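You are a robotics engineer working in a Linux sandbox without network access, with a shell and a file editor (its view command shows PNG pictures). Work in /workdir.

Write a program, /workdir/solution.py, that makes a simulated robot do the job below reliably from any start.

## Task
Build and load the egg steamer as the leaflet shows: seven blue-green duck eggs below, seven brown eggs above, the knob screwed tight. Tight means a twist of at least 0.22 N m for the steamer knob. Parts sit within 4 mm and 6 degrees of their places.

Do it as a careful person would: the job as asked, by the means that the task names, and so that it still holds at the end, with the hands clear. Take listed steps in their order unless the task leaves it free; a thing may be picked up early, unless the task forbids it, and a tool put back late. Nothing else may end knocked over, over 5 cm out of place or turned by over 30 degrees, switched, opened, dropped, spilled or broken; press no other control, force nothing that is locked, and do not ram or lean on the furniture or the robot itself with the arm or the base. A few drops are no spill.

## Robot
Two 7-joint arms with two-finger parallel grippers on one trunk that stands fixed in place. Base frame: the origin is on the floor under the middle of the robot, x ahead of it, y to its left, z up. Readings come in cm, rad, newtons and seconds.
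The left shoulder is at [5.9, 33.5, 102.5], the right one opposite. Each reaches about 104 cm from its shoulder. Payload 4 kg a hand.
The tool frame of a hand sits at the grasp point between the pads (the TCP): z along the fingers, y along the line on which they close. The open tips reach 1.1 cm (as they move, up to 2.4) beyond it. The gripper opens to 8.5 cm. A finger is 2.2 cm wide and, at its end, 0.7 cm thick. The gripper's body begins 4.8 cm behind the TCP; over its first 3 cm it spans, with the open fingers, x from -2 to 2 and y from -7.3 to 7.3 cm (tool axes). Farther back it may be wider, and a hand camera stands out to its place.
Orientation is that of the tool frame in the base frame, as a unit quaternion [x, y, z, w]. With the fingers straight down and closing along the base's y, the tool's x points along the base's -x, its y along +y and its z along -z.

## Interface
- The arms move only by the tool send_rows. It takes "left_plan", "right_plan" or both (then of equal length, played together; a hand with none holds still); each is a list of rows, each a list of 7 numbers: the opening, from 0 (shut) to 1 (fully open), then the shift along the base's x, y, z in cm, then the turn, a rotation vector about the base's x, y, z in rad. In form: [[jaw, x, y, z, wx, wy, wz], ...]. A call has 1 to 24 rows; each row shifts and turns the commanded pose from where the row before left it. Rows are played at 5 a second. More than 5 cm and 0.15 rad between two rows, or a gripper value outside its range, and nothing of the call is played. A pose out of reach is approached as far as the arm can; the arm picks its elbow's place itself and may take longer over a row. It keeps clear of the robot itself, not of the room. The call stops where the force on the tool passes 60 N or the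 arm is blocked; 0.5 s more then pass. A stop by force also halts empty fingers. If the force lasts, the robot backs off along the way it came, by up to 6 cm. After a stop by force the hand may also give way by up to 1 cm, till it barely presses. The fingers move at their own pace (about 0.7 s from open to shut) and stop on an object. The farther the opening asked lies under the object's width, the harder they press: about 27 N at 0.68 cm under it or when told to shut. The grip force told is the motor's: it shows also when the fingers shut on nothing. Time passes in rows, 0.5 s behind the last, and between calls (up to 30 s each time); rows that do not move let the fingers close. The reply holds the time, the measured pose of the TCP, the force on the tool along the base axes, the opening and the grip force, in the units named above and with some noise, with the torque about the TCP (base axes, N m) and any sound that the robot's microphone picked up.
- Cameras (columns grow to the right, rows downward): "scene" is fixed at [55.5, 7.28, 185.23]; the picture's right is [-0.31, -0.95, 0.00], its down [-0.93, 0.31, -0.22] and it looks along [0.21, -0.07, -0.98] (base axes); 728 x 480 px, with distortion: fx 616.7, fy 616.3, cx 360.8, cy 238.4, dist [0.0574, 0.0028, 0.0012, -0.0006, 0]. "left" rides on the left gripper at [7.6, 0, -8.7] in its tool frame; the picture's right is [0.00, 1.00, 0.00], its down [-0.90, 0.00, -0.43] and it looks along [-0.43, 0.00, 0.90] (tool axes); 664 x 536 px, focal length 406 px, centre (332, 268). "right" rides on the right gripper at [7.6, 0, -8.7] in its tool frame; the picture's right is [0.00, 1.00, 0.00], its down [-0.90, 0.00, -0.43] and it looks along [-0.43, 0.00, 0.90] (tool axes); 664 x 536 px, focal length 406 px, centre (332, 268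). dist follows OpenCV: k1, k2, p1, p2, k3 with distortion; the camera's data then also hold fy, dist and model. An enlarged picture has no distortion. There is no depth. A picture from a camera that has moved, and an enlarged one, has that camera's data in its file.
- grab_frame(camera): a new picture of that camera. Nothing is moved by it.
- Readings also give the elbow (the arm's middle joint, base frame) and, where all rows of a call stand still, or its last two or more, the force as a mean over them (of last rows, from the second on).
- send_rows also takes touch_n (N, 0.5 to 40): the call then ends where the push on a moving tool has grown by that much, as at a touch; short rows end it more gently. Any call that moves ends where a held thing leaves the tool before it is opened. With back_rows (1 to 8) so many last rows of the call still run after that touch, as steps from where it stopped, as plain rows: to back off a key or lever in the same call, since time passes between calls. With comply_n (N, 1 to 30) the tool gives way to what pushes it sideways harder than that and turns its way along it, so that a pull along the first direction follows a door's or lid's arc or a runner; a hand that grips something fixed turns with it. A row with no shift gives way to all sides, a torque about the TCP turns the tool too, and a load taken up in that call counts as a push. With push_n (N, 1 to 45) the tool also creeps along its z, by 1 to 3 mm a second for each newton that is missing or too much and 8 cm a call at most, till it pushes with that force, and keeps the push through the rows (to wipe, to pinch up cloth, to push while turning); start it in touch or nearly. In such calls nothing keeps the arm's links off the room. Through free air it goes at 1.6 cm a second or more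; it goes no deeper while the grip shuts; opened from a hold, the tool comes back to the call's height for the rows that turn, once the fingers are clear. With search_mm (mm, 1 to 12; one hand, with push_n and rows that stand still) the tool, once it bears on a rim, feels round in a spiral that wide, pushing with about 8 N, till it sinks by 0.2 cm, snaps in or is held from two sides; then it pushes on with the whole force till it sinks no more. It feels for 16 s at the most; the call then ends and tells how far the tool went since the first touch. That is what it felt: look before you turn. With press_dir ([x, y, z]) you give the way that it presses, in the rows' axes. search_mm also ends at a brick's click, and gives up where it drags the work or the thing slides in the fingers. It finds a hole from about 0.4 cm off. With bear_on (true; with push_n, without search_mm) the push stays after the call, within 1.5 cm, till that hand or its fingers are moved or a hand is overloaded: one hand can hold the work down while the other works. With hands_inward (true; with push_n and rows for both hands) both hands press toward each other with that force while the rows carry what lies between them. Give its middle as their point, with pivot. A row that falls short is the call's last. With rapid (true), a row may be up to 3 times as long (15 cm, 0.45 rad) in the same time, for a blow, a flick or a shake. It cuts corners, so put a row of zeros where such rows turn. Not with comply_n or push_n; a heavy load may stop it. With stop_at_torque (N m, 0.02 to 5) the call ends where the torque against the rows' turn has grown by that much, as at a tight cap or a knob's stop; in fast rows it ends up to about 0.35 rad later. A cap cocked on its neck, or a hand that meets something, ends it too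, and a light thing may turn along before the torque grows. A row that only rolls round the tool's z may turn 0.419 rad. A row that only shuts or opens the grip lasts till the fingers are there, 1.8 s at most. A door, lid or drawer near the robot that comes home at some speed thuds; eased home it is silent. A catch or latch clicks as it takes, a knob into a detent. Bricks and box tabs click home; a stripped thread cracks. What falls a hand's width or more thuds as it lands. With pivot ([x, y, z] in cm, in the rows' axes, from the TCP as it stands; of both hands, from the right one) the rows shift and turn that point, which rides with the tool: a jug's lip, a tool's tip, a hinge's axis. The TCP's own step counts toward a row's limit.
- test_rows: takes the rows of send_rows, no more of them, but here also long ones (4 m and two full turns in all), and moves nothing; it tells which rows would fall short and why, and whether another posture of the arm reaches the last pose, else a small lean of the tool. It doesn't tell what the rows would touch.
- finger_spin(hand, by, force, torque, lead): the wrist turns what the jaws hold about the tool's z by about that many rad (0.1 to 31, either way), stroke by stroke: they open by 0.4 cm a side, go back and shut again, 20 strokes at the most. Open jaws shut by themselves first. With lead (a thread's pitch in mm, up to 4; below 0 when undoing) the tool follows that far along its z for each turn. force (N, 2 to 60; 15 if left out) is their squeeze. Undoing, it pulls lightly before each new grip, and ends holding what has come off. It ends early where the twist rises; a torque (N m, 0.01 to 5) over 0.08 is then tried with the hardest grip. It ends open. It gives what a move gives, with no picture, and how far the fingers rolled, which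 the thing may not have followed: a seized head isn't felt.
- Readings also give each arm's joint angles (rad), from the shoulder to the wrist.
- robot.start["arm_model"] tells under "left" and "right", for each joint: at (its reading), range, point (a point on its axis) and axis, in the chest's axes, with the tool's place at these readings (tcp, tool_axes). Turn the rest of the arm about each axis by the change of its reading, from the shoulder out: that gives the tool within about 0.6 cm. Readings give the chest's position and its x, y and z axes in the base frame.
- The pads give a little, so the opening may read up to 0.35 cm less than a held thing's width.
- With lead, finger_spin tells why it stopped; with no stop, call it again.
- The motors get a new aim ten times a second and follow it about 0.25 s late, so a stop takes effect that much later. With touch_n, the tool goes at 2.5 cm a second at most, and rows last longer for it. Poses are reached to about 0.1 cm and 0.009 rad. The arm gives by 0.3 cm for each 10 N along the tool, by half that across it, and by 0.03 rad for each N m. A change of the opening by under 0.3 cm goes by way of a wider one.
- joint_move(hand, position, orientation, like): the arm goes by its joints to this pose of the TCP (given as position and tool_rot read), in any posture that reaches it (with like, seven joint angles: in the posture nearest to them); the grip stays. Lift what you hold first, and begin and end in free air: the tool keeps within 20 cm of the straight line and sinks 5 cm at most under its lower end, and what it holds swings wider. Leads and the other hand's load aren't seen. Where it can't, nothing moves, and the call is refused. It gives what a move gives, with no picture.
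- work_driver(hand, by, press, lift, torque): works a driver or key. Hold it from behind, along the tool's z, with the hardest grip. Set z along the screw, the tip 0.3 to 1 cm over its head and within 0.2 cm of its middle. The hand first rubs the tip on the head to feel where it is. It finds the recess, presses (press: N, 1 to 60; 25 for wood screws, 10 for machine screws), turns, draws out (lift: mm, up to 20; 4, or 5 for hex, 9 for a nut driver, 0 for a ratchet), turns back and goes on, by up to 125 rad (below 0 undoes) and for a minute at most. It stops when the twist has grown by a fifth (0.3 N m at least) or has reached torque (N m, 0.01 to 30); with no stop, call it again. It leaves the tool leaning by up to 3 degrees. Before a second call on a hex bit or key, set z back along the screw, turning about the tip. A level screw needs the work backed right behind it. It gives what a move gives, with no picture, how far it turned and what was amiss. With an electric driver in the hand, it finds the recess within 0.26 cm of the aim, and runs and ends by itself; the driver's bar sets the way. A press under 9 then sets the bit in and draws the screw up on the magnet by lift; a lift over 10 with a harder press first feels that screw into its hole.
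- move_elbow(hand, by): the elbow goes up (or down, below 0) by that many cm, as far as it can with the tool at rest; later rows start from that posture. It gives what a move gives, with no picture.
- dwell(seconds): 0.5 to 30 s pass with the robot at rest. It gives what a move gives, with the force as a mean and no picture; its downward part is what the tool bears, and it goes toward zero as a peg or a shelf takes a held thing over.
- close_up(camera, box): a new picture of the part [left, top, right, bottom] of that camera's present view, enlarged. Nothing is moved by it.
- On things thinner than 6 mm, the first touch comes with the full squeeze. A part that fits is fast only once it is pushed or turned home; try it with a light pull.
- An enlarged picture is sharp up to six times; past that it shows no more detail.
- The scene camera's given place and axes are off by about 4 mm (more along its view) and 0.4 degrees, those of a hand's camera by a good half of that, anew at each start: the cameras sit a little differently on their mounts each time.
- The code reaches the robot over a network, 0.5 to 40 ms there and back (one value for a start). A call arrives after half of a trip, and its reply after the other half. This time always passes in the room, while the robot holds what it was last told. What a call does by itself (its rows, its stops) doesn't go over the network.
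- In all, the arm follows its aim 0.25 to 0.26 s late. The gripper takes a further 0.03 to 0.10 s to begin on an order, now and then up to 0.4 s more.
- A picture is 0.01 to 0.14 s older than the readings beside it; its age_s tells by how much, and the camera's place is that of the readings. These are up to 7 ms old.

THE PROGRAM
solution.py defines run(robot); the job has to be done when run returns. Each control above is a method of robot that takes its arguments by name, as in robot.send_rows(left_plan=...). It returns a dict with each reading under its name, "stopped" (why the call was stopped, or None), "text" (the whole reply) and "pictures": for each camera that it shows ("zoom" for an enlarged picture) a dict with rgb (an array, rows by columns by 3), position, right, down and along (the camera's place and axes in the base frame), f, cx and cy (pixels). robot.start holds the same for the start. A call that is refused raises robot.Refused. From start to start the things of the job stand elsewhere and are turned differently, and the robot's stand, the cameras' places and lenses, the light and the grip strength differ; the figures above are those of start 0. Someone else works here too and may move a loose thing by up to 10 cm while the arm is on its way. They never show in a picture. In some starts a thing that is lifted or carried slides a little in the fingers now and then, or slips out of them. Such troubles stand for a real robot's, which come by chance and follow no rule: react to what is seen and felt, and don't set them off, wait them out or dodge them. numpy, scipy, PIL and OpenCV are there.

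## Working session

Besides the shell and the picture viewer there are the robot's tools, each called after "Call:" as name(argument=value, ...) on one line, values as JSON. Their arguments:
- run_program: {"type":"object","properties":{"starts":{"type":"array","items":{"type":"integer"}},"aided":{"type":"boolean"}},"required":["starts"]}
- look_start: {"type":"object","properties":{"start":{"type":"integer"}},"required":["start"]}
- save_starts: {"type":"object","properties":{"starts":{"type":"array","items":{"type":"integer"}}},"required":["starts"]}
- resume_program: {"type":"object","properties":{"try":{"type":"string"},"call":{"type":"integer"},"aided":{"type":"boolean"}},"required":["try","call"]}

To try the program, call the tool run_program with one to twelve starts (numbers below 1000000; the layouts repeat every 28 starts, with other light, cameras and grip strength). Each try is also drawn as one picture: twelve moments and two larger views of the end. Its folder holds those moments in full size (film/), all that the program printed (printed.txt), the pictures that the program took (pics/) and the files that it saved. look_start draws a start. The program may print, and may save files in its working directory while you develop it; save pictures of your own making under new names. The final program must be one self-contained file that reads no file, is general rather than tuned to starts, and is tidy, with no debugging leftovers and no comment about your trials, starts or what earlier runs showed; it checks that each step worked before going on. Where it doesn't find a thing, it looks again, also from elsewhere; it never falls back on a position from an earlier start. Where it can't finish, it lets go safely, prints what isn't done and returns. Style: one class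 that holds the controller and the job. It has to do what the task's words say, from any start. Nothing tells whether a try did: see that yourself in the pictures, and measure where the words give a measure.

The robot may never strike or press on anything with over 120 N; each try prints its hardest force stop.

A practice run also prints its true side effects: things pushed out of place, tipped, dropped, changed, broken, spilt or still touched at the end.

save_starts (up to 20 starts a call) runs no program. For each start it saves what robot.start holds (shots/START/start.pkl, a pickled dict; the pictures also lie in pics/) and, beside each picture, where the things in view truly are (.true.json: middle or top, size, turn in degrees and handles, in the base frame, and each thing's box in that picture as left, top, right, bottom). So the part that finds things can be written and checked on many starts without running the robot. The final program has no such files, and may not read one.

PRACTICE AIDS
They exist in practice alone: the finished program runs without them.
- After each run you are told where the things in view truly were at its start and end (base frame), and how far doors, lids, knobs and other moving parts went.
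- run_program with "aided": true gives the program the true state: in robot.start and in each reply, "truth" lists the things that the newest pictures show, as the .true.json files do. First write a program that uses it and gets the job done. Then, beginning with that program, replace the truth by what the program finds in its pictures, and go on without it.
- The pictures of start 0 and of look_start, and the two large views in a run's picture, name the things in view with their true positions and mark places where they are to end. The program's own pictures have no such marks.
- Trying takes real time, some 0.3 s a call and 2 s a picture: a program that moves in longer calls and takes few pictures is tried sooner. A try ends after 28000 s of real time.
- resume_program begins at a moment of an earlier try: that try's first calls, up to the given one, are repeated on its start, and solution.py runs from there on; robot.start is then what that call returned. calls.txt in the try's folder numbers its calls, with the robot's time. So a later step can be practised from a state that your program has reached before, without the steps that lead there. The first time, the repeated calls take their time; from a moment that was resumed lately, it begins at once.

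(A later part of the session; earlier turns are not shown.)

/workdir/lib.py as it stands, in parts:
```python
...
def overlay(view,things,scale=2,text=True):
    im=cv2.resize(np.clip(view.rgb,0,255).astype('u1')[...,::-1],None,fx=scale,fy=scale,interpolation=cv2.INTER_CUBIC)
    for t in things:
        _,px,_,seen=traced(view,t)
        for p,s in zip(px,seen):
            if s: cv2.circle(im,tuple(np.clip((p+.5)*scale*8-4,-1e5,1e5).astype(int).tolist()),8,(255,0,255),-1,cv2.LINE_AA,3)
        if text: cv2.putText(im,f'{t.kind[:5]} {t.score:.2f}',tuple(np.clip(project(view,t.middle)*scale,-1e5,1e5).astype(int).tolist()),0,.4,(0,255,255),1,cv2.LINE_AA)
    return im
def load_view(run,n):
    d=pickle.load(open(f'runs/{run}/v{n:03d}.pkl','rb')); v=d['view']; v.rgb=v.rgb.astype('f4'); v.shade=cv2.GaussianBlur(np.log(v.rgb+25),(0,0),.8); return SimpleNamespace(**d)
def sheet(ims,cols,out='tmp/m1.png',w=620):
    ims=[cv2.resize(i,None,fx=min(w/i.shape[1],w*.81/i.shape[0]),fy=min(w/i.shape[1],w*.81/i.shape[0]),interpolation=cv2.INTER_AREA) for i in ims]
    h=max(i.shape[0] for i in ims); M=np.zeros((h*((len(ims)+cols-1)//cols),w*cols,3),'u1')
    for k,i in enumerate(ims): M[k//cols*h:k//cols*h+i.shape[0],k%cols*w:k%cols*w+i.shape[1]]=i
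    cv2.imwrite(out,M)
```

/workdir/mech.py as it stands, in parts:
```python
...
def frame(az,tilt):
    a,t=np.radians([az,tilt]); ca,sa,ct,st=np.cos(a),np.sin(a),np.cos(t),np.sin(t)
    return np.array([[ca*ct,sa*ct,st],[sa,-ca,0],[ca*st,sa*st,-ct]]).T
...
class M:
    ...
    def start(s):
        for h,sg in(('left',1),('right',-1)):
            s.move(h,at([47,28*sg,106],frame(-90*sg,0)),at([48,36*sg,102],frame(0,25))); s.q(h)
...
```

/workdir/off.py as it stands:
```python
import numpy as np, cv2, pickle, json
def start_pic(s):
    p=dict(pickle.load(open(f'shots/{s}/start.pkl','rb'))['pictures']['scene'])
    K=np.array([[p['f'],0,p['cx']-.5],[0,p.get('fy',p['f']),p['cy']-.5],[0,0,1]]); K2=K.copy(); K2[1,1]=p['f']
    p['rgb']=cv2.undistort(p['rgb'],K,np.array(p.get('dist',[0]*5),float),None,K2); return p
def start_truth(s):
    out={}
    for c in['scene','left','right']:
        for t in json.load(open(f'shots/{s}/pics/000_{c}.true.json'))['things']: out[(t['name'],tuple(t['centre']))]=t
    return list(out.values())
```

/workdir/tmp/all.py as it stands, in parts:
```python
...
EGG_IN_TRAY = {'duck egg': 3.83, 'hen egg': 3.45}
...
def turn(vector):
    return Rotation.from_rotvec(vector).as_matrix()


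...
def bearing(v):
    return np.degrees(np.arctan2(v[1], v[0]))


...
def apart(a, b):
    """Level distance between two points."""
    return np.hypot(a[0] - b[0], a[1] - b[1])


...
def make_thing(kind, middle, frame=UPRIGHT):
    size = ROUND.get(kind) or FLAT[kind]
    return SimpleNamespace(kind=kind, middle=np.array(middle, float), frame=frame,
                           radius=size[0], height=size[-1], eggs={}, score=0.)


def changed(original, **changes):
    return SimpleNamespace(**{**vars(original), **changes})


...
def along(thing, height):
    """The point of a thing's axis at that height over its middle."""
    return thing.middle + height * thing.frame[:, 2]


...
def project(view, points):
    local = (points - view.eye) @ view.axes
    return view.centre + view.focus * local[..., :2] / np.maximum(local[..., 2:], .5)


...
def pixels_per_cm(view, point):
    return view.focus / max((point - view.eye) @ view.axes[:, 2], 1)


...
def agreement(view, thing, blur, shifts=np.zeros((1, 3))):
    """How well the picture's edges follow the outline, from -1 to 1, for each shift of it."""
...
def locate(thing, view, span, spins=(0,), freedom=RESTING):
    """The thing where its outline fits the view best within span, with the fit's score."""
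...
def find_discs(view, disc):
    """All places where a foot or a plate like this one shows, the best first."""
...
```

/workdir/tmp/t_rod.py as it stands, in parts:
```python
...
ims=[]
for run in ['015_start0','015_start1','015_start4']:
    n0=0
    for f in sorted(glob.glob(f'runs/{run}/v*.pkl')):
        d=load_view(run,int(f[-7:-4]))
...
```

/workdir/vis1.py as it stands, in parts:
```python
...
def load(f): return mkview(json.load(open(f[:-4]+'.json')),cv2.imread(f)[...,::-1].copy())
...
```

View /workdir/tmp/m1.png

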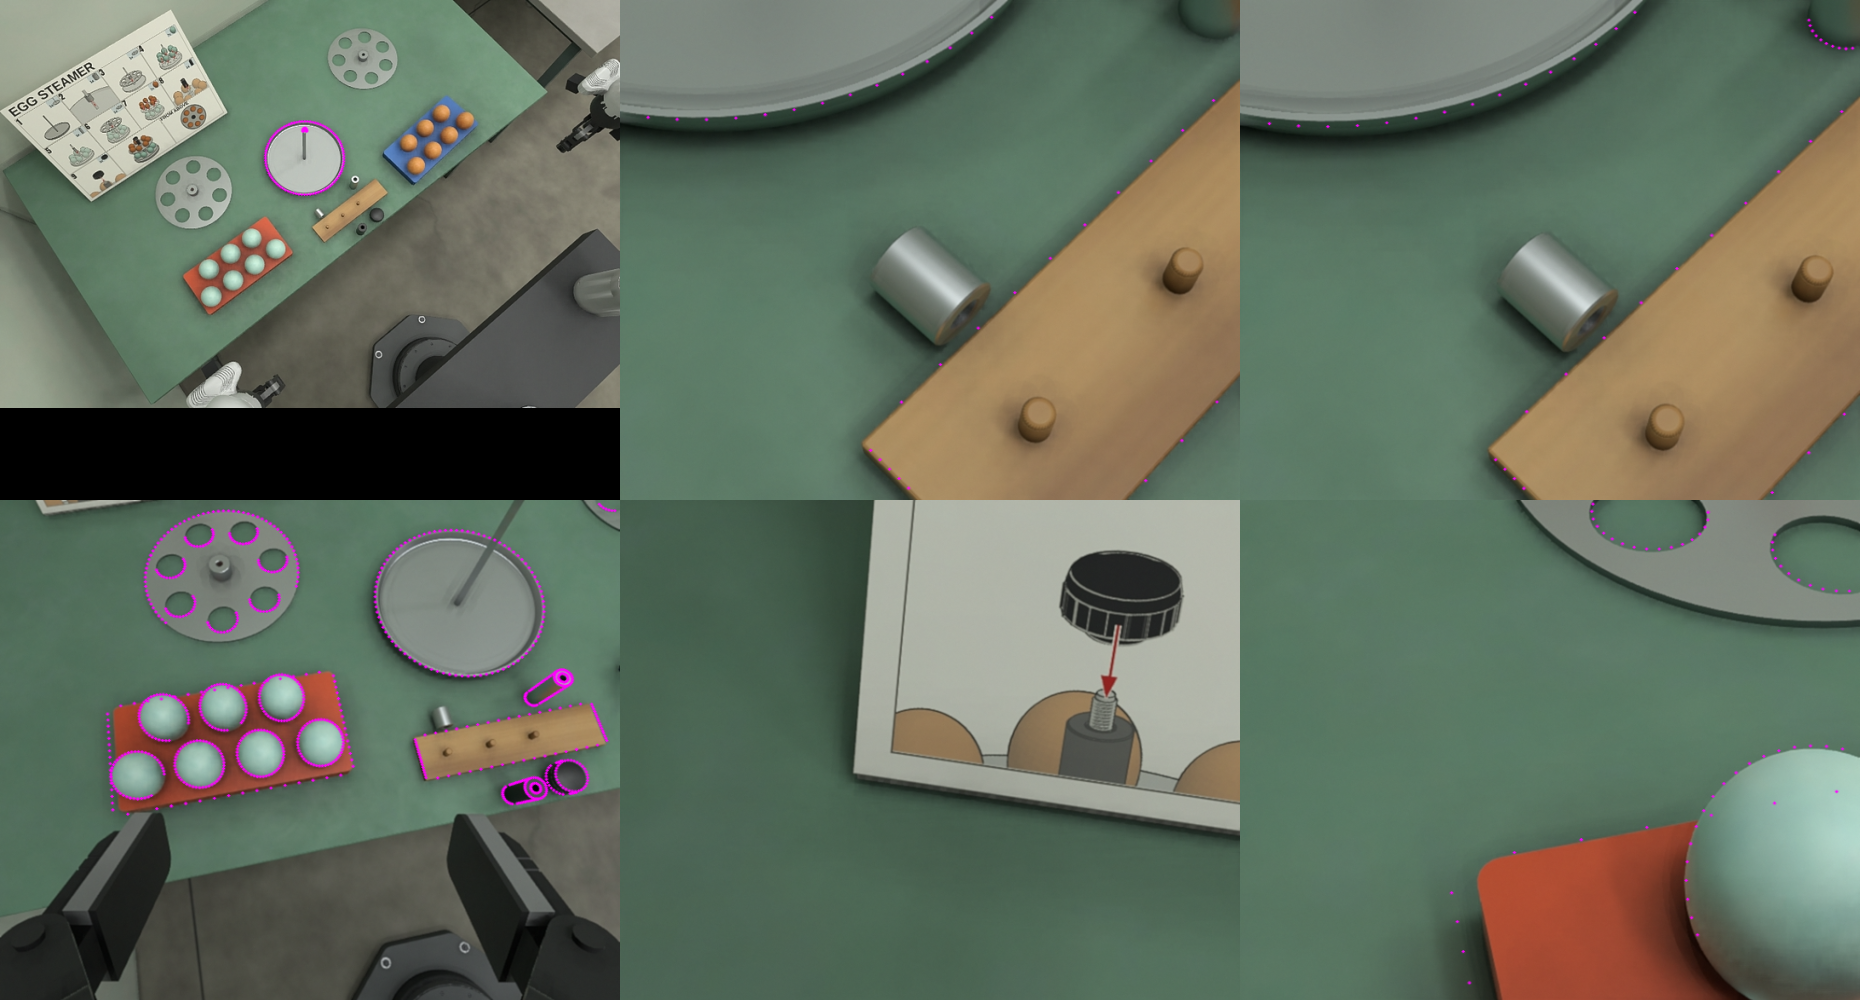

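```bash
cd /workdir && cat > tmp/t_l.py <<'E'
from lib import *
ims=[]
for n in (12,61,74):
    d=load_view('015_start11',n)
    t=make_thing('short spacer',(62.5,6.8,74.94),turn([0,np.pi/2,0]))
    f=locate(t,d.view,1.2,range(0,180,10))
    print(n,f.middle,bearing(f.frame[:,2]),f.score,d.view.size)
    px=project(d.view,f.middle); s=pixels_per_cm(d.view,f.middle)*2.6
    im=overlay(d.view,[f]+[t for t in d.loose if t.kind=='board'],2,False)
    ims.append(im[max(0,int(2*(px[1]-s))):int(2*(px[1]+s)),max(0,int(2*(px[0]-s))):int(2*(px[0]+s))])
    print([ (t.kind,t.middle,bearing(t.frame[:,0])) for t in d.loose if t.kind=='board'])
sheet(ims,3)
for t in start_truth(11): print(t['name'],t['centre'],t.get('size'),t['yaw'])
E
./py tmp/t_l.py
```

```text
12 [62.48  6.89 74.94] 6.061265477776246 0.5681331055306963 [664 536]
[('board', array([58.54, -0.02, 74.4 ]), np.float64(90.16332966666558))]
61 [62.32  6.76 74.94] 0.4280917197665123 0.550522099707787 [664 536]
[('board', array([58.54, -0.02, 74.4 ]), np.float64(90.12292662053892))]
74 [62.36  6.74 74.94] 1.0229569951026203 0.640345988537086 [664 536]
[('board', array([58.42, -0.56, 74.4 ]), np.float64(90.2364021651289))]
steamer foot [76.7, 0.6, 83.1] [20.4, 20.4, 18.3] -177.0
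short spacer [62.5, 6.8, 74.9] [1.9, 1.9, 2.2] -89.0
duck egg [61.8, 39.8, 77.8] [6.0, 4.6, 4.7] 8.0
duck egg [61.7, 33.6, 77.8] [6.0, 4.6, 4.7] -10.0
duck egg [61.6, 27.4, 77.8] [6.0, 4.6, 4.7] 8.0
duck egg [61.5, 21.2, 77.8] [6.0, 4.6, 4.7] 23.0
duck egg [67.3, 36.6, 77.9] [6.0, 4.6, 4.7] 6.0
duck egg [67.2, 30.4, 77.8] [6.0, 4.6, 4.7] 179.0
duck egg [67.1, 24.2, 77.9] [6.0, 4.6, 4.7] -7.0
egg plate [87.2, 28.7, 75.0] [19.6, 19.6, 2.0] 6.0
long spacer [63.1, -4.8, 76.7] [1.9, 1.9, 5.5] 17.0
hen egg [56.7, -19.8, 77.4] [5.6, 4.3, 4.4] 94.0
hen egg [57.2, -26.0, 77.5] [5.6, 4.3, 4.4] -38.0
hen egg [57.7, -32.2, 77.5] [5.6, 4.3, 4.4] 48.0
hen egg [58.2, -38.3, 77.4] [5.6, 4.3, 4.4] -142.0
hen egg [62.5, -22.4, 77.5] [5.6, 4.3, 4.4] 24.0
```

View /workdir/tmp/m1.png

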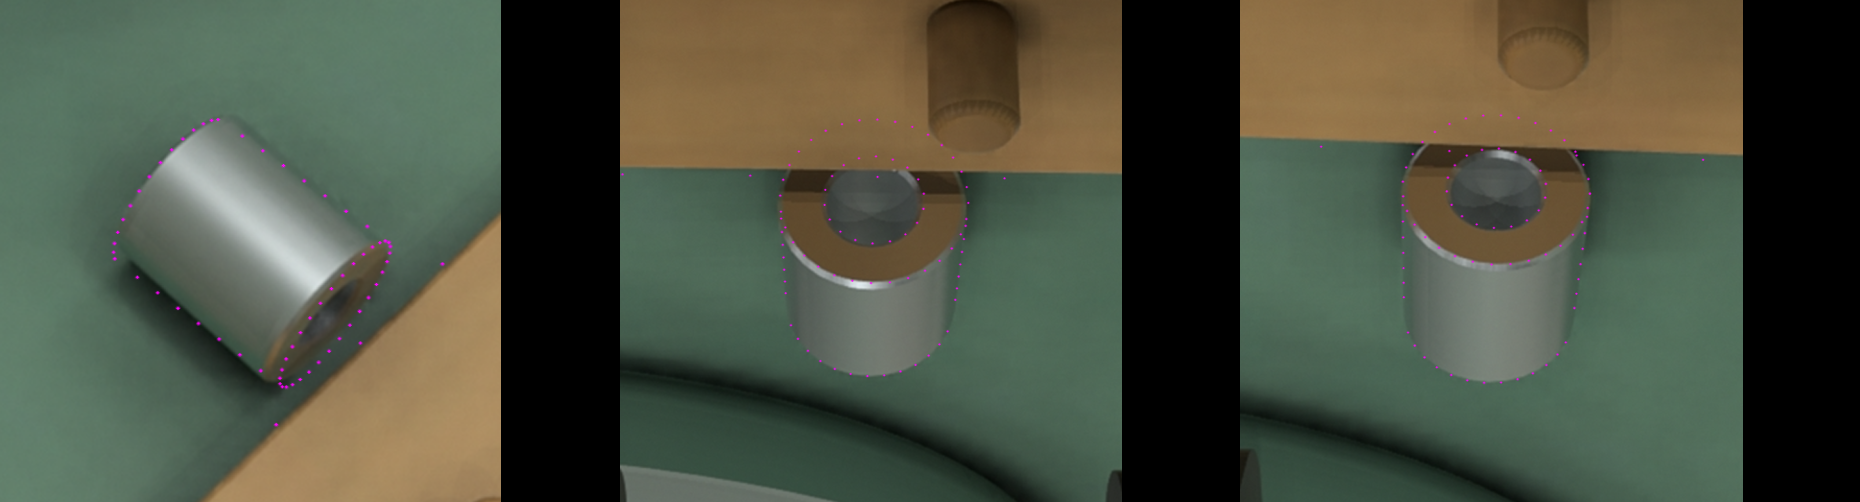

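```bash
cd /workdir && cat > tmp/t_r2.py <<'E'
from lib import *
ims=[]
for run,s in (('015_start0',0),('015_start1',1),('015_start4',4)):
    tr=[t for t in start_truth(s) if 'foot' in t['name']][0]['centre']
    for f in sorted(glob.glob(f'runs/{run}/v*.pkl')):
        n=int(f[-7:-4]); d=load_view(run,n)
        if d.held and d.held.kind not in EGG_IN_TRAY:
            rod=make_thing('rod',(tr[0],tr[1],74+9.15))
            px=project(d.view,along(rod,9.15)); sc=pixels_per_cm(d.view,along(rod,9.15)); s_=sc*2.2
            im=np.clip(d.view.rgb,0,255).astype('u1')[...,::-1]
            c=cv2.getRectSubPix(im.copy(),(int(2*s_),int(2*s_)),tuple(px.tolist()))
            c=cv2.resize(c,(300,300),interpolation=cv2.INTER_CUBIC); cv2.putText(c,f'{run[-2:]} {n} {d.held.kind[:5]} {sc:.0f}',(2,14),0,.5,(0,255,255),1)
            ims.append(c); print(run,n,d.held.kind,d.stack[1].middle[:2]-tr[:2])
M=np.zeros((300*((len(ims)+5)//6),1800,3),'u1')
for k,i in enumerate(ims): M[k//6*300:k//6*300+300,k%6*300:k%6*300+300]=i
cv2.imwrite('tmp/m1.png',M)
E
./py tmp/t_r2.py
```

```text
015_start0 15 short spacer [0.08 0.05]
015_start0 22 short spacer [-0.03 -0.08]
015_start0 29 short spacer [-0.02 -0.08]
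015_start0 31 plate [-0.1  -0.14]
015_start0 47 long spacer [-0.11 -0.09]
015_start0 53 long spacer [-0.08 -0.  ]
015_start0 59 long spacer [-0.08 -0.01]
015_start0 61 plate [-0.06  0.16]
015_start0 66 plate [-0.08 -0.02]
015_start0 71 plate [-0.08 -0.02]
015_start0 76 plate [-0.09 -0.02]
015_start1 15 short spacer [-0.03  1.07]
015_start1 22 short spacer [-0.02  1.07]
015_start4 15 short spacer [0.1  0.26]
015_start4 17 plate [-0.06  0.02]
015_start4 23 plate [0.1  0.25]
015_start4 29 plate [0.11 0.25]
015_start4 35 plate [-0.19  0.34]
015_start4 51 long spacer [-0.3   0.04]
015_start4 57 long spacer [-0.16 -0.01]
015_start4 63 long spacer [-0.16 -0.01]
```

View /workdir/tmp/m1.png

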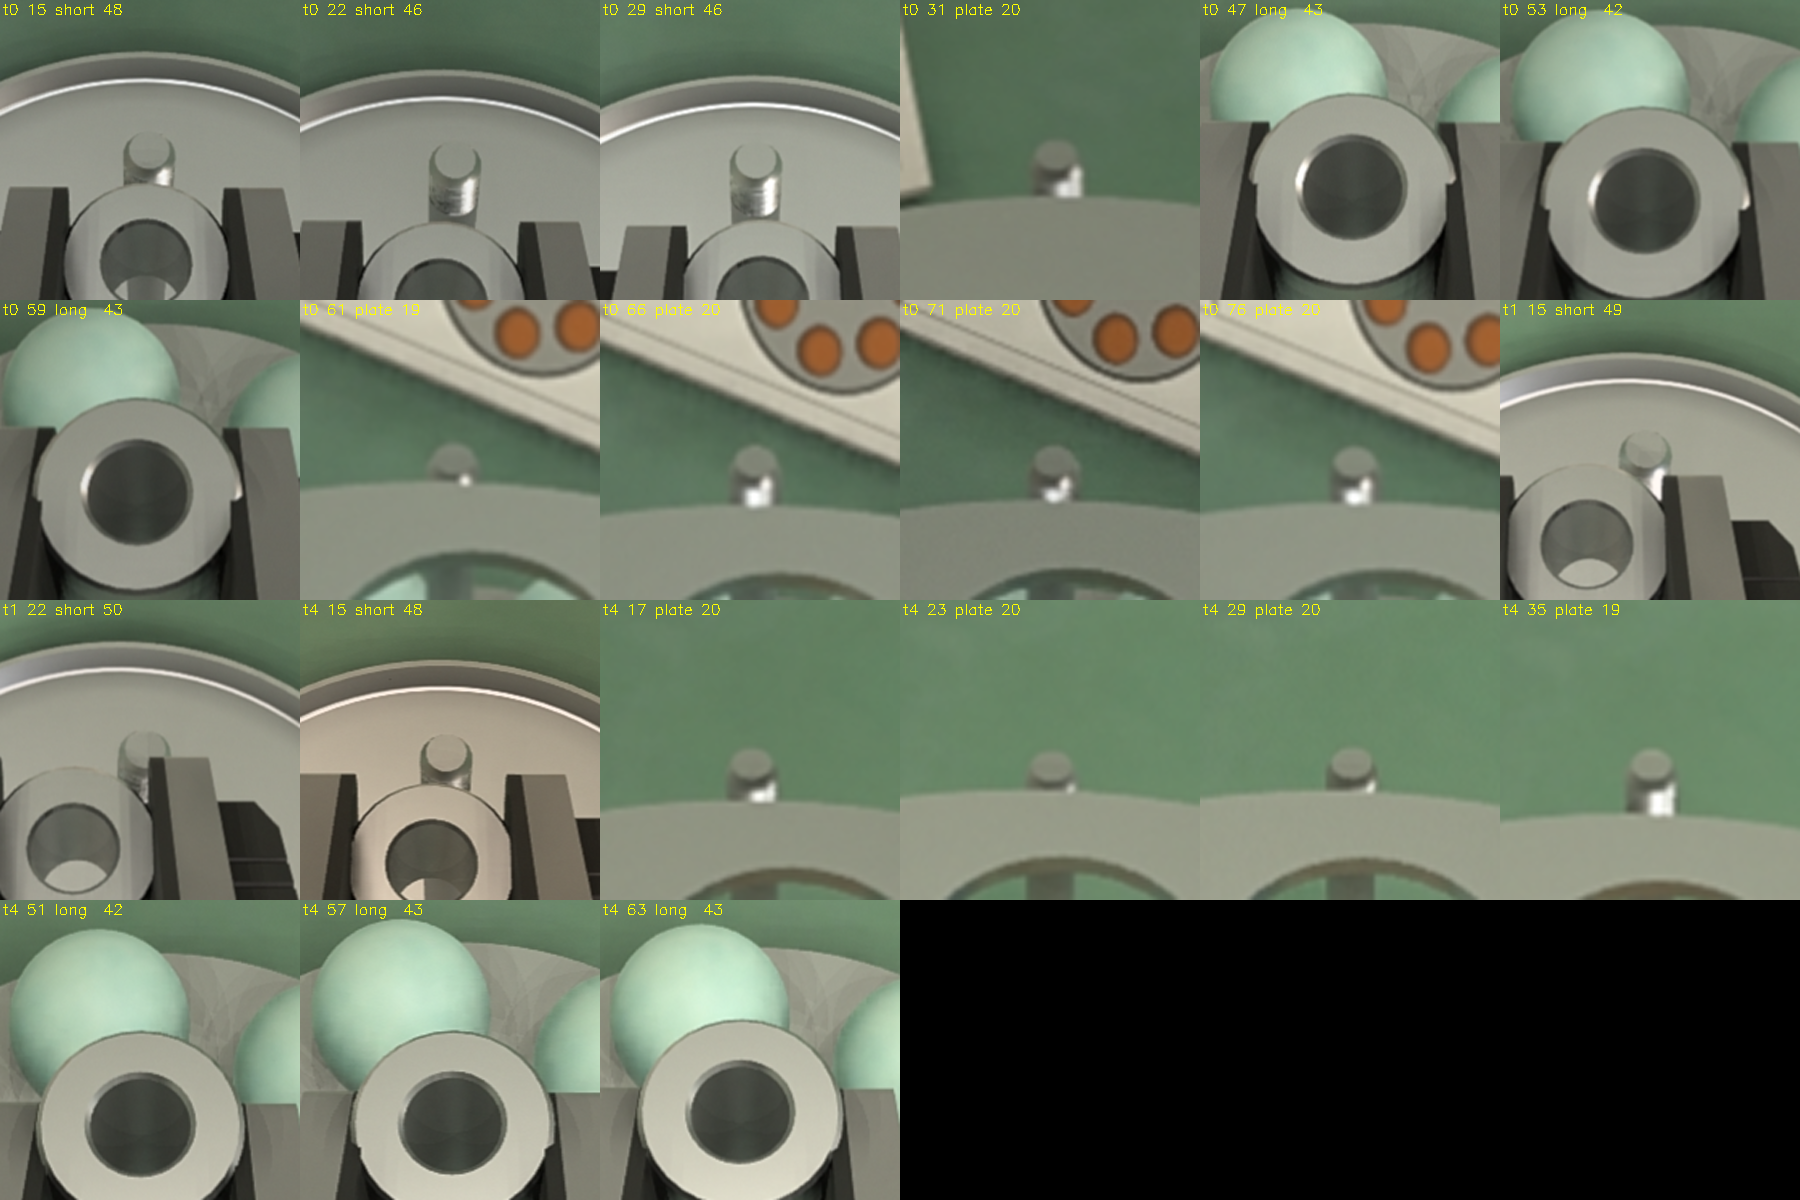

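```bash
cd /workdir && f(){ grep -v '^    T ' runs/$1/log.txt | grep -v "^    S " | awk "/^STEP/{c++} c==$2" | sed 's/ q\[[^]]*\]//; s/ w[0-9.]* g[0-9.]*//' | cut -c1-210 | sed -n "$3"; }; f 015_start0 2 10,32p; echo; f 015_start4 2 10,32p; echo;  f 015_start4 1 10,26p
```

```text
  t=212.1 send_ r n=1 [64.9   7.19 77.32] [96. 52. -0.] F[0.0, -0.3, -0.3] T[0.02, 0.0, 0.01]  
  t=213.6 send_ r n=5 [64.85  7.21 80.34] [96. 52. -0.] F[0.6, 0.2, 0.1] T[-0.02, 0.01, 0.03]  
  t=217.4 send_ r n=12 [80.86  1.12 96.05] [25. 52. -0.] F[0.5, -0.3, -0.6] T[-0.02, -0.04, -0.01]  
  t=217.4 close_up right
  view 22
TROUBLE Traceback (most recent call last):
  File "solution.py", line 1272, in do_job
    self.thread(kind)
    ~~~~~~~~~~~^^^^^^
  File "solution.py", line 1300, in g
    r = f(self, *a, **k)
  File "solution.py", line 1126, in thread
    self.start_on_rod(seat, .6, (0, -15, 15, -30, 30))
    ~~~~~~~~~~~~~~~~~^^^^^^^^^^^^^^^^^^^^^^^^^^^^^^^^^
  File "solution.py", line 1100, in start_on_rod
    self.shift_steamer(self.find(rod, view, 1.2).middle - rod.middle)
                       ~~~~~~~~~^^^^^^^^^^^^^^^^
  File "solution.py", line 1300, in g
    r = f(self, *a, **k)
  File "solution.py", line 875, in find
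    raise RuntimeError(f'the {thing.kind} is not where it was expected')
RuntimeError: the rod is not where it was expected


  t=148.7 send_ l n=1 [81.45 33.59 76.97] [-0. 52.  1.] F[0.5, -0.8, 0.6] T[0.16, 0.13, 0.0]  
  t=150.2 send_ l n=5 [81.51 33.7  79.94] [ 0. 52.  1.] F[-0.1, 0.0, -2.6] T[0.01, -0.04, -0.02]  
  t=154.1 send_ l n=12 [63.93 13.23 96.38] [-20.  51.   1.] F[-1.2, 0.0, -1.5] T[-0.02, 0.03, -0.04]  
  t=154.1 close_up left
  view 17
    find rod score 0.58 at [76.05  8.96 83.15] d [-0.19  0.03 -0.  ] turn [0. 0. 0.]
    hold plate [-0.88  0.    2.07] -> d [ 0.02 -0.04  0.17] turn [ 2.19  0.14 -1.96]
  t=156.7 send_ l n=8 [74.95  9.24 96.08] [-20.  52.   1.] F[0.6, 0.0, -1.8] T[0.03, 0.03, 0.01]  
  t=159.2 send_ l n=10 [74.99  9.25 94.1 ] [-20.  52.   1.] F[0.5, -0.4, -1.7] T[0.01, 0.01, -0.05] {'touch_n': 2.5} 
  t=160.4 send_ l n=24 [74.96  9.29 93.64] [-20.  52.   1.] F[2.2, -0.6, -1.3] T[-0.01, -0.05, -0.02] {'touch_n': 4} ['stopped in row 4 (left hand): the force on the tool changed by as much as was asked; the co
  t=161.8 send_ l n=4 [74.96  9.29 93.64] [-20.  52.   1.] F[2.3, -0.8, 0.1] T[0.01, -0.08, 0.01] {'comply_n': 1.5} 
  t=162.9 send_ l n=24 [74.97  9.29 93.34] [-20.  52.   1.] F[4.1, -0.7, -3.4] T[-0.01, -0.04, -0.01] {'touch_n': 4} ['stopped in row 3 (left hand): the force on the tool changed by as much as was asked; the co
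  t=164.3 send_ l n=4 [74.97  9.29 93.35] [-20.  52.   1.] F[4.2, -2.4, -3.5] T[0.0, -0.05, -0.04] {'comply_n': 1.5} 
  t=166.1 send_ l n=24 [74.96  9.3  91.53] [-20.  52.   1.] F[5.0, -1.2, -3.4] T[0.01, 0.03, -0.01] {'touch_n': 4} ['stopped in row 6 (left hand): the force on the tool changed by as much as was asked; the comm
  t=167.4 send_ l n=4 [74.96  9.3  91.54] [-20.  52.   1.] F[4.2, -0.4, -2.7] T[-0.02, -0.01, -0.02] {'comply_n': 1.5} 
  t=169.6 send_ l n=24 [74.94  9.3  88.8 ] [-20.  52.   1.] F[4.5, -0.7, -2.4] T[0.02, 0.01, 0.02] {'touch_n': 4} ['stopped in row 8 (left hand): the force on the tool changed by as much as was asked; the comma
  t=170.9 send_ l n=4 [74.94  9.3  88.8 ] [-20.  52.   1.] F[5.6, -0.2, -2.3] T[0.02, -0.02, 0.02] {'comply_n': 1.5} 
  t=172.1 send_ l n=20 [74.96  9.3  88.45] [-20.  52.   1.] F[4.6, -0.6, -2.6] T[-0.01, -0.01, 0.01] {'touch_n': 4} ['stopped in row 3 (left hand): the force on the tool changed by as much as was asked; the com
  t=173.5 send_ l n=4 [74.96  9.31 88.45] [-20.  52.   1.] F[4.5, -0.3, -2.2] T[0.02, 0.0, 0.03] {'comply_n': 1.5} 
  t=174.8 send_ l n=24 [74.94  9.32 88.26] [-20.  52.   1.] F[3.7, -0.4, -2.6] T[0.02, -0.01, 0.05] {'touch_n': 2.5} ['stopped in row 4 (left hand): the force on the tool changed by as much as was asked; the co
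TROUBLE Traceback (most recent call last):
  File "solution.py", line 1272, in do_job
    self.thread(kind)

  t=100.2 send_ r n=8 [72.71  6.99 96.16] [31. 52.  0.] F[-1.0, 0.2, -0.5] T[-0.02, -0.02, 0.02]  
  t=100.2 close_up right
  view 15
    find rod score 0.76 at [76.24  8.92 83.15] d [-0.17 -0.24  0.  ] turn [ 0. -0. -0.]
    hold short spacer [-0.39  0.    1.88] -> d [-0.05 -0.03  0.13] turn [ 0.07 -0.49  0.09]
  t=102.3 send_ r n=4 [75.07  8.17 95.5 ] [32. 52. -0.] F[-0.4, 0.7, -0.8] T[0.0, -0.02, 0.03]  
  t=104.8 send_ r n=10 [75.12  8.23 93.53] [32. 52. -0.] F[0.1, -0.4, 0.0] T[0.0, 0.04, 0.0] {'touch_n': 2.5} 
  t=110.2 send_ r n=24 [75.09  8.25 81.72] [32. 52. -0.] F[0.7, -2.9, 0.3] T[-0.07, 0.01, -0.02] {'touch_n': 4} 
  t=111.4 send_ r n=10 [75.1   8.23 81.03] [32. 52. -0.] F[-0.2, -1.5, 0.5] T[-0.08, 0.03, -0.02] {'touch_n': 4} ['stopped in row 4 (right hand): the force on the tool changed by as much as was asked; the comma
  t=112.8 send_ r n=4 [75.11  8.25 80.94] [32. 52. -1.] F[-0.5, -3.2, -0.5] T[-0.09, 0.02, -0.01] {'comply_n': 1.5} 
  t=115.1 send_ r n=9 [75.15  8.25 77.95] [32. 52. -1.] F[-1.1, -2.7, -0.4] T[-0.1, 0.02, -0.02] {'touch_n': 4} 
  t=117.2 send_ r n=10 [75.09  8.24 77.38] [32. 52. -1.] F[0.2, -1.6, 0.0] T[0.0, -0.04, -0.03] {'touch_n': 2.5} ['stopped in row 8 (right hand): the force on the tool changed by as much as was asked; the comma
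  t=118.1 send_ r n=1 [75.08  8.24 77.37] [32. 52. -0.] F[0.2, -0.3, -0.2] T[0.02, 0.0, 0.02]  
  t=119.8 send_ r n=6 [71.18  5.83 82.62] [32. 52. -1.] F[0.2, -0.3, -0.8] T[0.01, 0.02, -0.05]  
  t=119.8 grab_frame scene
```

```bash
cd /workdir && grep -h "stopped in row" runs/015_start4/log.txt | sed 's/.*\[.stopped/stopped/' | sort | uniq -c | sort -rn | head -5; head -c 1500 runs/015_start4/calls.txt; grep -A22 "^survey" runs/015_start1/log.txt | sed -n 1,8p | cut -c1-260; grep "T steamer\|T egg plate" runs/015_start1/log.txt | head -3
```

```text
      3 stopped in row 6 (left hand): the force on the tool changed by as much as was asked; the commanded pose now li']
      3 stopped in row 4 (left hand): the force on the tool changed by as much as was asked; the commanded pose now li']
      3 stopped in row 13 (left hand): the force on the tool changed by as much as was asked; the commanded pose now l']
      2 stopped in row 8 (left hand): the force on the tool changed by as much as was asked; the commanded pose now li']
      2 stopped in row 3 (left hand): the force on the tool changed by as much as was asked; the commanded pose now li']
1 7.6 s joint_move
2 14.5 s joint_move
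3 14.5 s close_up
4 19.3 s test_rows
5 22.4 s send_rows
6 22.5 s close_up
7 23.5 s test_rows
8 25.8 s send_rows
9 25.8 s close_up
10 26.8 s test_rows
11 29.2 s send_rows
12 29.2 s close_up
13 31.2 s test_rows
14 34.4 s send_rows
15 35.1 s test_rows
16 38.4 s send_rows
17 38.5 s close_up
18 39.1 s test_rows
19 41.5 s send_rows
20 41.5 s close_up
21 42.2 s test_rows
22 44.6 s send_rows
23 44.6 s close_up
24 45.9 s test_rows
25 49.2 s send_rows
26 49.3 s close_up
27 49.5 s close_up
28 53.1 s test_rows
29 58.7 s send_rows
30 58.7 s close_up
31 66.0 s test_rows
32 67.9 s send_rows
33 67.9 s close_up
34 70.4 s test_rows
35 72.8 s send_rows
36 72.8 s close_up
37 76.8 s test_rows
38 79.8 s send_rows
39 79.8 s close_up
40 88.3 s test_rows
41 90.0 s send_rows
42 90.1 s close_up
43 94.5 s send_rows
44 95.9 s send_rows
45 97.5 s send_rows
46 98.1 s test_rows
47 100.2 s send_rows
48 100.3 s close_up
49 102.3 s send_rows
50 104.8 s send_rows
51 110.2 s send_rows
52 111.4 s send_rows
53 112.8 s send_rows
54 115.1 s send_rows
55 117.2 s send_rows
56 118.1 s send_rows
57 119.8 s send_rows
58 119.9 s grab_frame
59 120.7 s test_rows
60 125.2 s send_rows
61 139.3 s joint_move
62 139.9 s test_rows
63 143.3 s send_rows
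64 143.3 s close_up
65 147.0 s send_rows
66 148.7 s send_rows
67 150.2 s send_rows
68 151.2 s test_rows
69 154.1 s send_rows
70 154.2 s close_up
71 156.7 s send_rows
72 159.2 s send_rows
73 160.4 s send_rows
74 161.8 s send_rows
75 162.9 s sendsurvey {'scene': array([0., 0., 0., 0., 0., 0.]), 'right': array([0., 0., 0., 0., 0., 0.]), 'left': array([0., 0., 0., 0., 0., 0.])}
    S foot [75.45  2.88 74.7 ] yaw -0 lean 0.0 score 0.90
    S rod [75.45  2.88 83.15] yaw 0 lean 0.0 score 0.00
    S plate [80.81 41.23 75.  ] yaw 19 lean 0.0 score 0.97
    S plate [ 86.97 -28.74  75.  ] yaw -11 lean 0.0 score 0.94
    S red tray [61.   29.64 75.2 ] yaw 90 lean 0.0 score 0.90
    S blue tray [ 58.56 -21.92  75.2 ] yaw 90 lean 0.0 score 0.76
    S board [59.91  4.54 74.4 ] yaw 87 lean 0.0 score 0.93
    T steamer foot [75.8, 3.0, 83.1] yaw -89.0 tilt 0
    T egg plate [81.1, 41.5, 75.0] yaw 110.0 tilt 0
    T steamer foot [75.8, 3.0, 83.1] yaw -89.0 tilt 0
```

```bash
cd /workdir && for r in 1 4; do grep -v '^    T ' runs/015_start$r/log.txt | grep -v "^    S " | grep "^  t=\|NO WAY\|Refused\|^STEP\|RuntimeError:" | grep -B7 -m1 "Refused" | cut -c1-200; tail -3 runs/015_start$r/log.txt | cut -c1-200; done; grep -A3 "^survey" runs/015_start1/log.txt | sed -n 6,9p | cut -c1-300; python3 - <<'E'
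import pickle
s=pickle.load(open('/workdir/shots/0/start.pkl','rb')); print(s['arm_model']['left']['range'], s['arm_model']['right']['range'])
E
```

```text
  t=231.5 close_up left
  t=239.3 send_ l n=17 [51.55 17.2  84.22] [-67.  65.  -0.] F[0.8, 0.1, -0.1] T[0.0, 0.03, 0.01] w8.49 g0.1 q[-0.1  0.9  0.3  2.1  1.5 -1.3 -0.1]  
  t=239.3 close_up left
  t=243.6 send_ l n=7 [63.07 25.37 84.6 ] [-32.  65.   1.] F[1.1, -0.1, -0.4] T[0.04, -0.01, -0.02] w8.49 g0.1 q[-0.   0.9  0.2  2.2  0.8 -1.2 -0.2]  
  t=243.6 close_up left
STEP short spacer 0 t=243.6 wall=525
  t=252.4 send_ l n=12 [37.94 43.02 98.16] [ 0. -0. -0.] F[-0.3, 0.6, -0.7] T[0.03, 0.01, 0.01] w8.49 g0.0 q[ 0.7  0.3  1.3  2.   2.9 -1.1 -2.5]  
  t=306.6 send_ l n=6 [ 38.    43.03 102.03] [-0. -0.  0.] F[-0.4, -0.3, 0.3] T[-0.01, 0.0, 0.05] w8.49 g0.0 q[ 0.9  0.3  1.5  1.9  2.8 -1.3 -2.4]  
  t=308.5 send_ l n=4 [37.87 42.81 97.96] [ 0. -0.  0.] F[1.1, -0.9, 0.4] T[0.03, 0.0, -0.01] w8.49 g0.1 q[ 0.8  0.3  1.4  2.   2.8 -1.2 -2.4]  
  t=319.9 joint l n=0 [38.02 43.03 97.97] [ 0. -0.  0.] F[0.2, -0.7, -0.5] T[-0.01, 0.03, 0.0] w8.49 g0.1 q[-0.2  0.1  0.1  1.9 -0.   1.1  0.3] {'hand': 'left'} 
  t=862.3 close_up right
  t=867.7 send_ r n=6 [44.82 11.51 84.4 ] [26. 65.  0.] F[-0.1, 0.7, -0.4] T[-0.03, -0.01, -0.03] w3.24 g0.0 q[ 1.7  1.   0.7  2.2 -0.5 -0.7 -0.5]  
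  t=867.7 close_up right
  t=873.5 send_ r n=10 [50.91 -2.55 84.31] [82. 65. -0.] F[0.4, -0.4, -0.1] T[0.0, -0.02, -0.01] w3.24 g0.0 q[ 0.5  1.   0.7  2.   1.3 -1.6 -0.4]  
  t=873.5 close_up right
STEP long spacer 9 t=873.5 wall=1924
  t=879.6 send_ r n=16 [ 38.08 -42.76  98.07] [ 0. -0. -0.] F[-1.2, 0.2, -0.3] T[-0.01, -0.01, 0.0] w3.24 g0.1 q[ 0.8  0.7  1.8  2.   2.5 -1.4 -2. ]  
  t=882.4 send_ r n=6 [ 38.   -42.82 102.09] [ 0. -0. -0.] F[0.3, 0.5, -0.3] T[-0.01, -0.03, 0.04] w4.09 g0.1 q[ 0.9  0.6  1.8  1.9  2.5 -1.5 -2. ]  
  t=884.5 send_ r n=4 [ 37.91 -43.18  97.99] [ 0. -0. -0.] F[-0.2, 0.5, 0.2] T[0.02, 0.01, 0.01] w4.09 g0.0 q[ 0.8  0.7  1.8  2.   2.5 -1.4 -2. ]  
  t=905.9 joint r n=0 [ 38.03 -43.02  98.  ] [ 0.  0. -0.] F[-1.0, 0.6, -0.3] T[0.0, 0.0, -0.02] w4.09 g0.0 q[-0.2  0.1  0.1  1.9 -0.   1.1  0.3] {'hand': 'right'} 
survey {'scene': array([-0.43,  0.25, -0.4 ,  0.  ,  0.  , -0.  ]), 'right': array([ 0.18, -0.07,  0.6 , -0.  , -0.  ,  0.  ]), 'left': array([ 0.03,  0.05,  0.02, -0.  ,  0.  , -0.  ])}
    S foot [75.77  4.07 74.7 ] yaw -0 lean 0.0 score 0.90
    S rod [75.77  4.07 83.15] yaw 0 lean 0.0 score 0.00
    S plate [81.09 41.48 75.  ] yaw 20 lean 0.0 score 0.97
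[[-3.05433, 3.05433], [-2.19911, 2.19911], [-3.05433, 3.05433], [0.03491, 2.53073], [-3.05433, 3.05433], [-2.04204, 2.04204], [-3.05433, 3.05433]] [[-3.05433, 3.05433], [-2.19911, 2.19911], [-3.05433, 3.05433], [0.03491, 2.53073], [-3.05433, 3.05433], [-2.04204, 2.04204], [-3.05433, 3.05433]]
```

```bash
cd /workdir && cat > tmp/t_f.py <<'E'
from lib import *
ims=[]
for n in (1,9):
    d=load_view('015_start1',n)
    foot=make_thing('foot',(0,0,74.7))
    fs=find_discs(d.view,foot); print(n,[(f.middle,round(f.score,2)) for f in fs])
    f=[f for f in fs if apart(f.middle,(75.8,3))<5][0]
    t=changed(f,middle=np.array([75.8,3,74.7])); print(agreement(d.view,t,.035), locate(t,d.view,.3).middle)
    px=project(d.view,f.middle); s=60
    im=overlay(d.view,[f],5,False)
    ims.append(im[int(5*(px[1]-s)):int(5*(px[1]+s)),int(5*(px[0]-s)):int(5*(px[0]+s))])
sheet(ims,2)
E
./py tmp/t_f.py
```

```text
1 [(array([75.45,  2.88, 74.7 ]), np.float64(0.9))]
[0.73] [75.45  2.88 74.7 ]
9 [(array([75.79,  4.07, 74.7 ]), np.float64(0.83))]
[0.86] [75.81  2.99 74.7 ]
```

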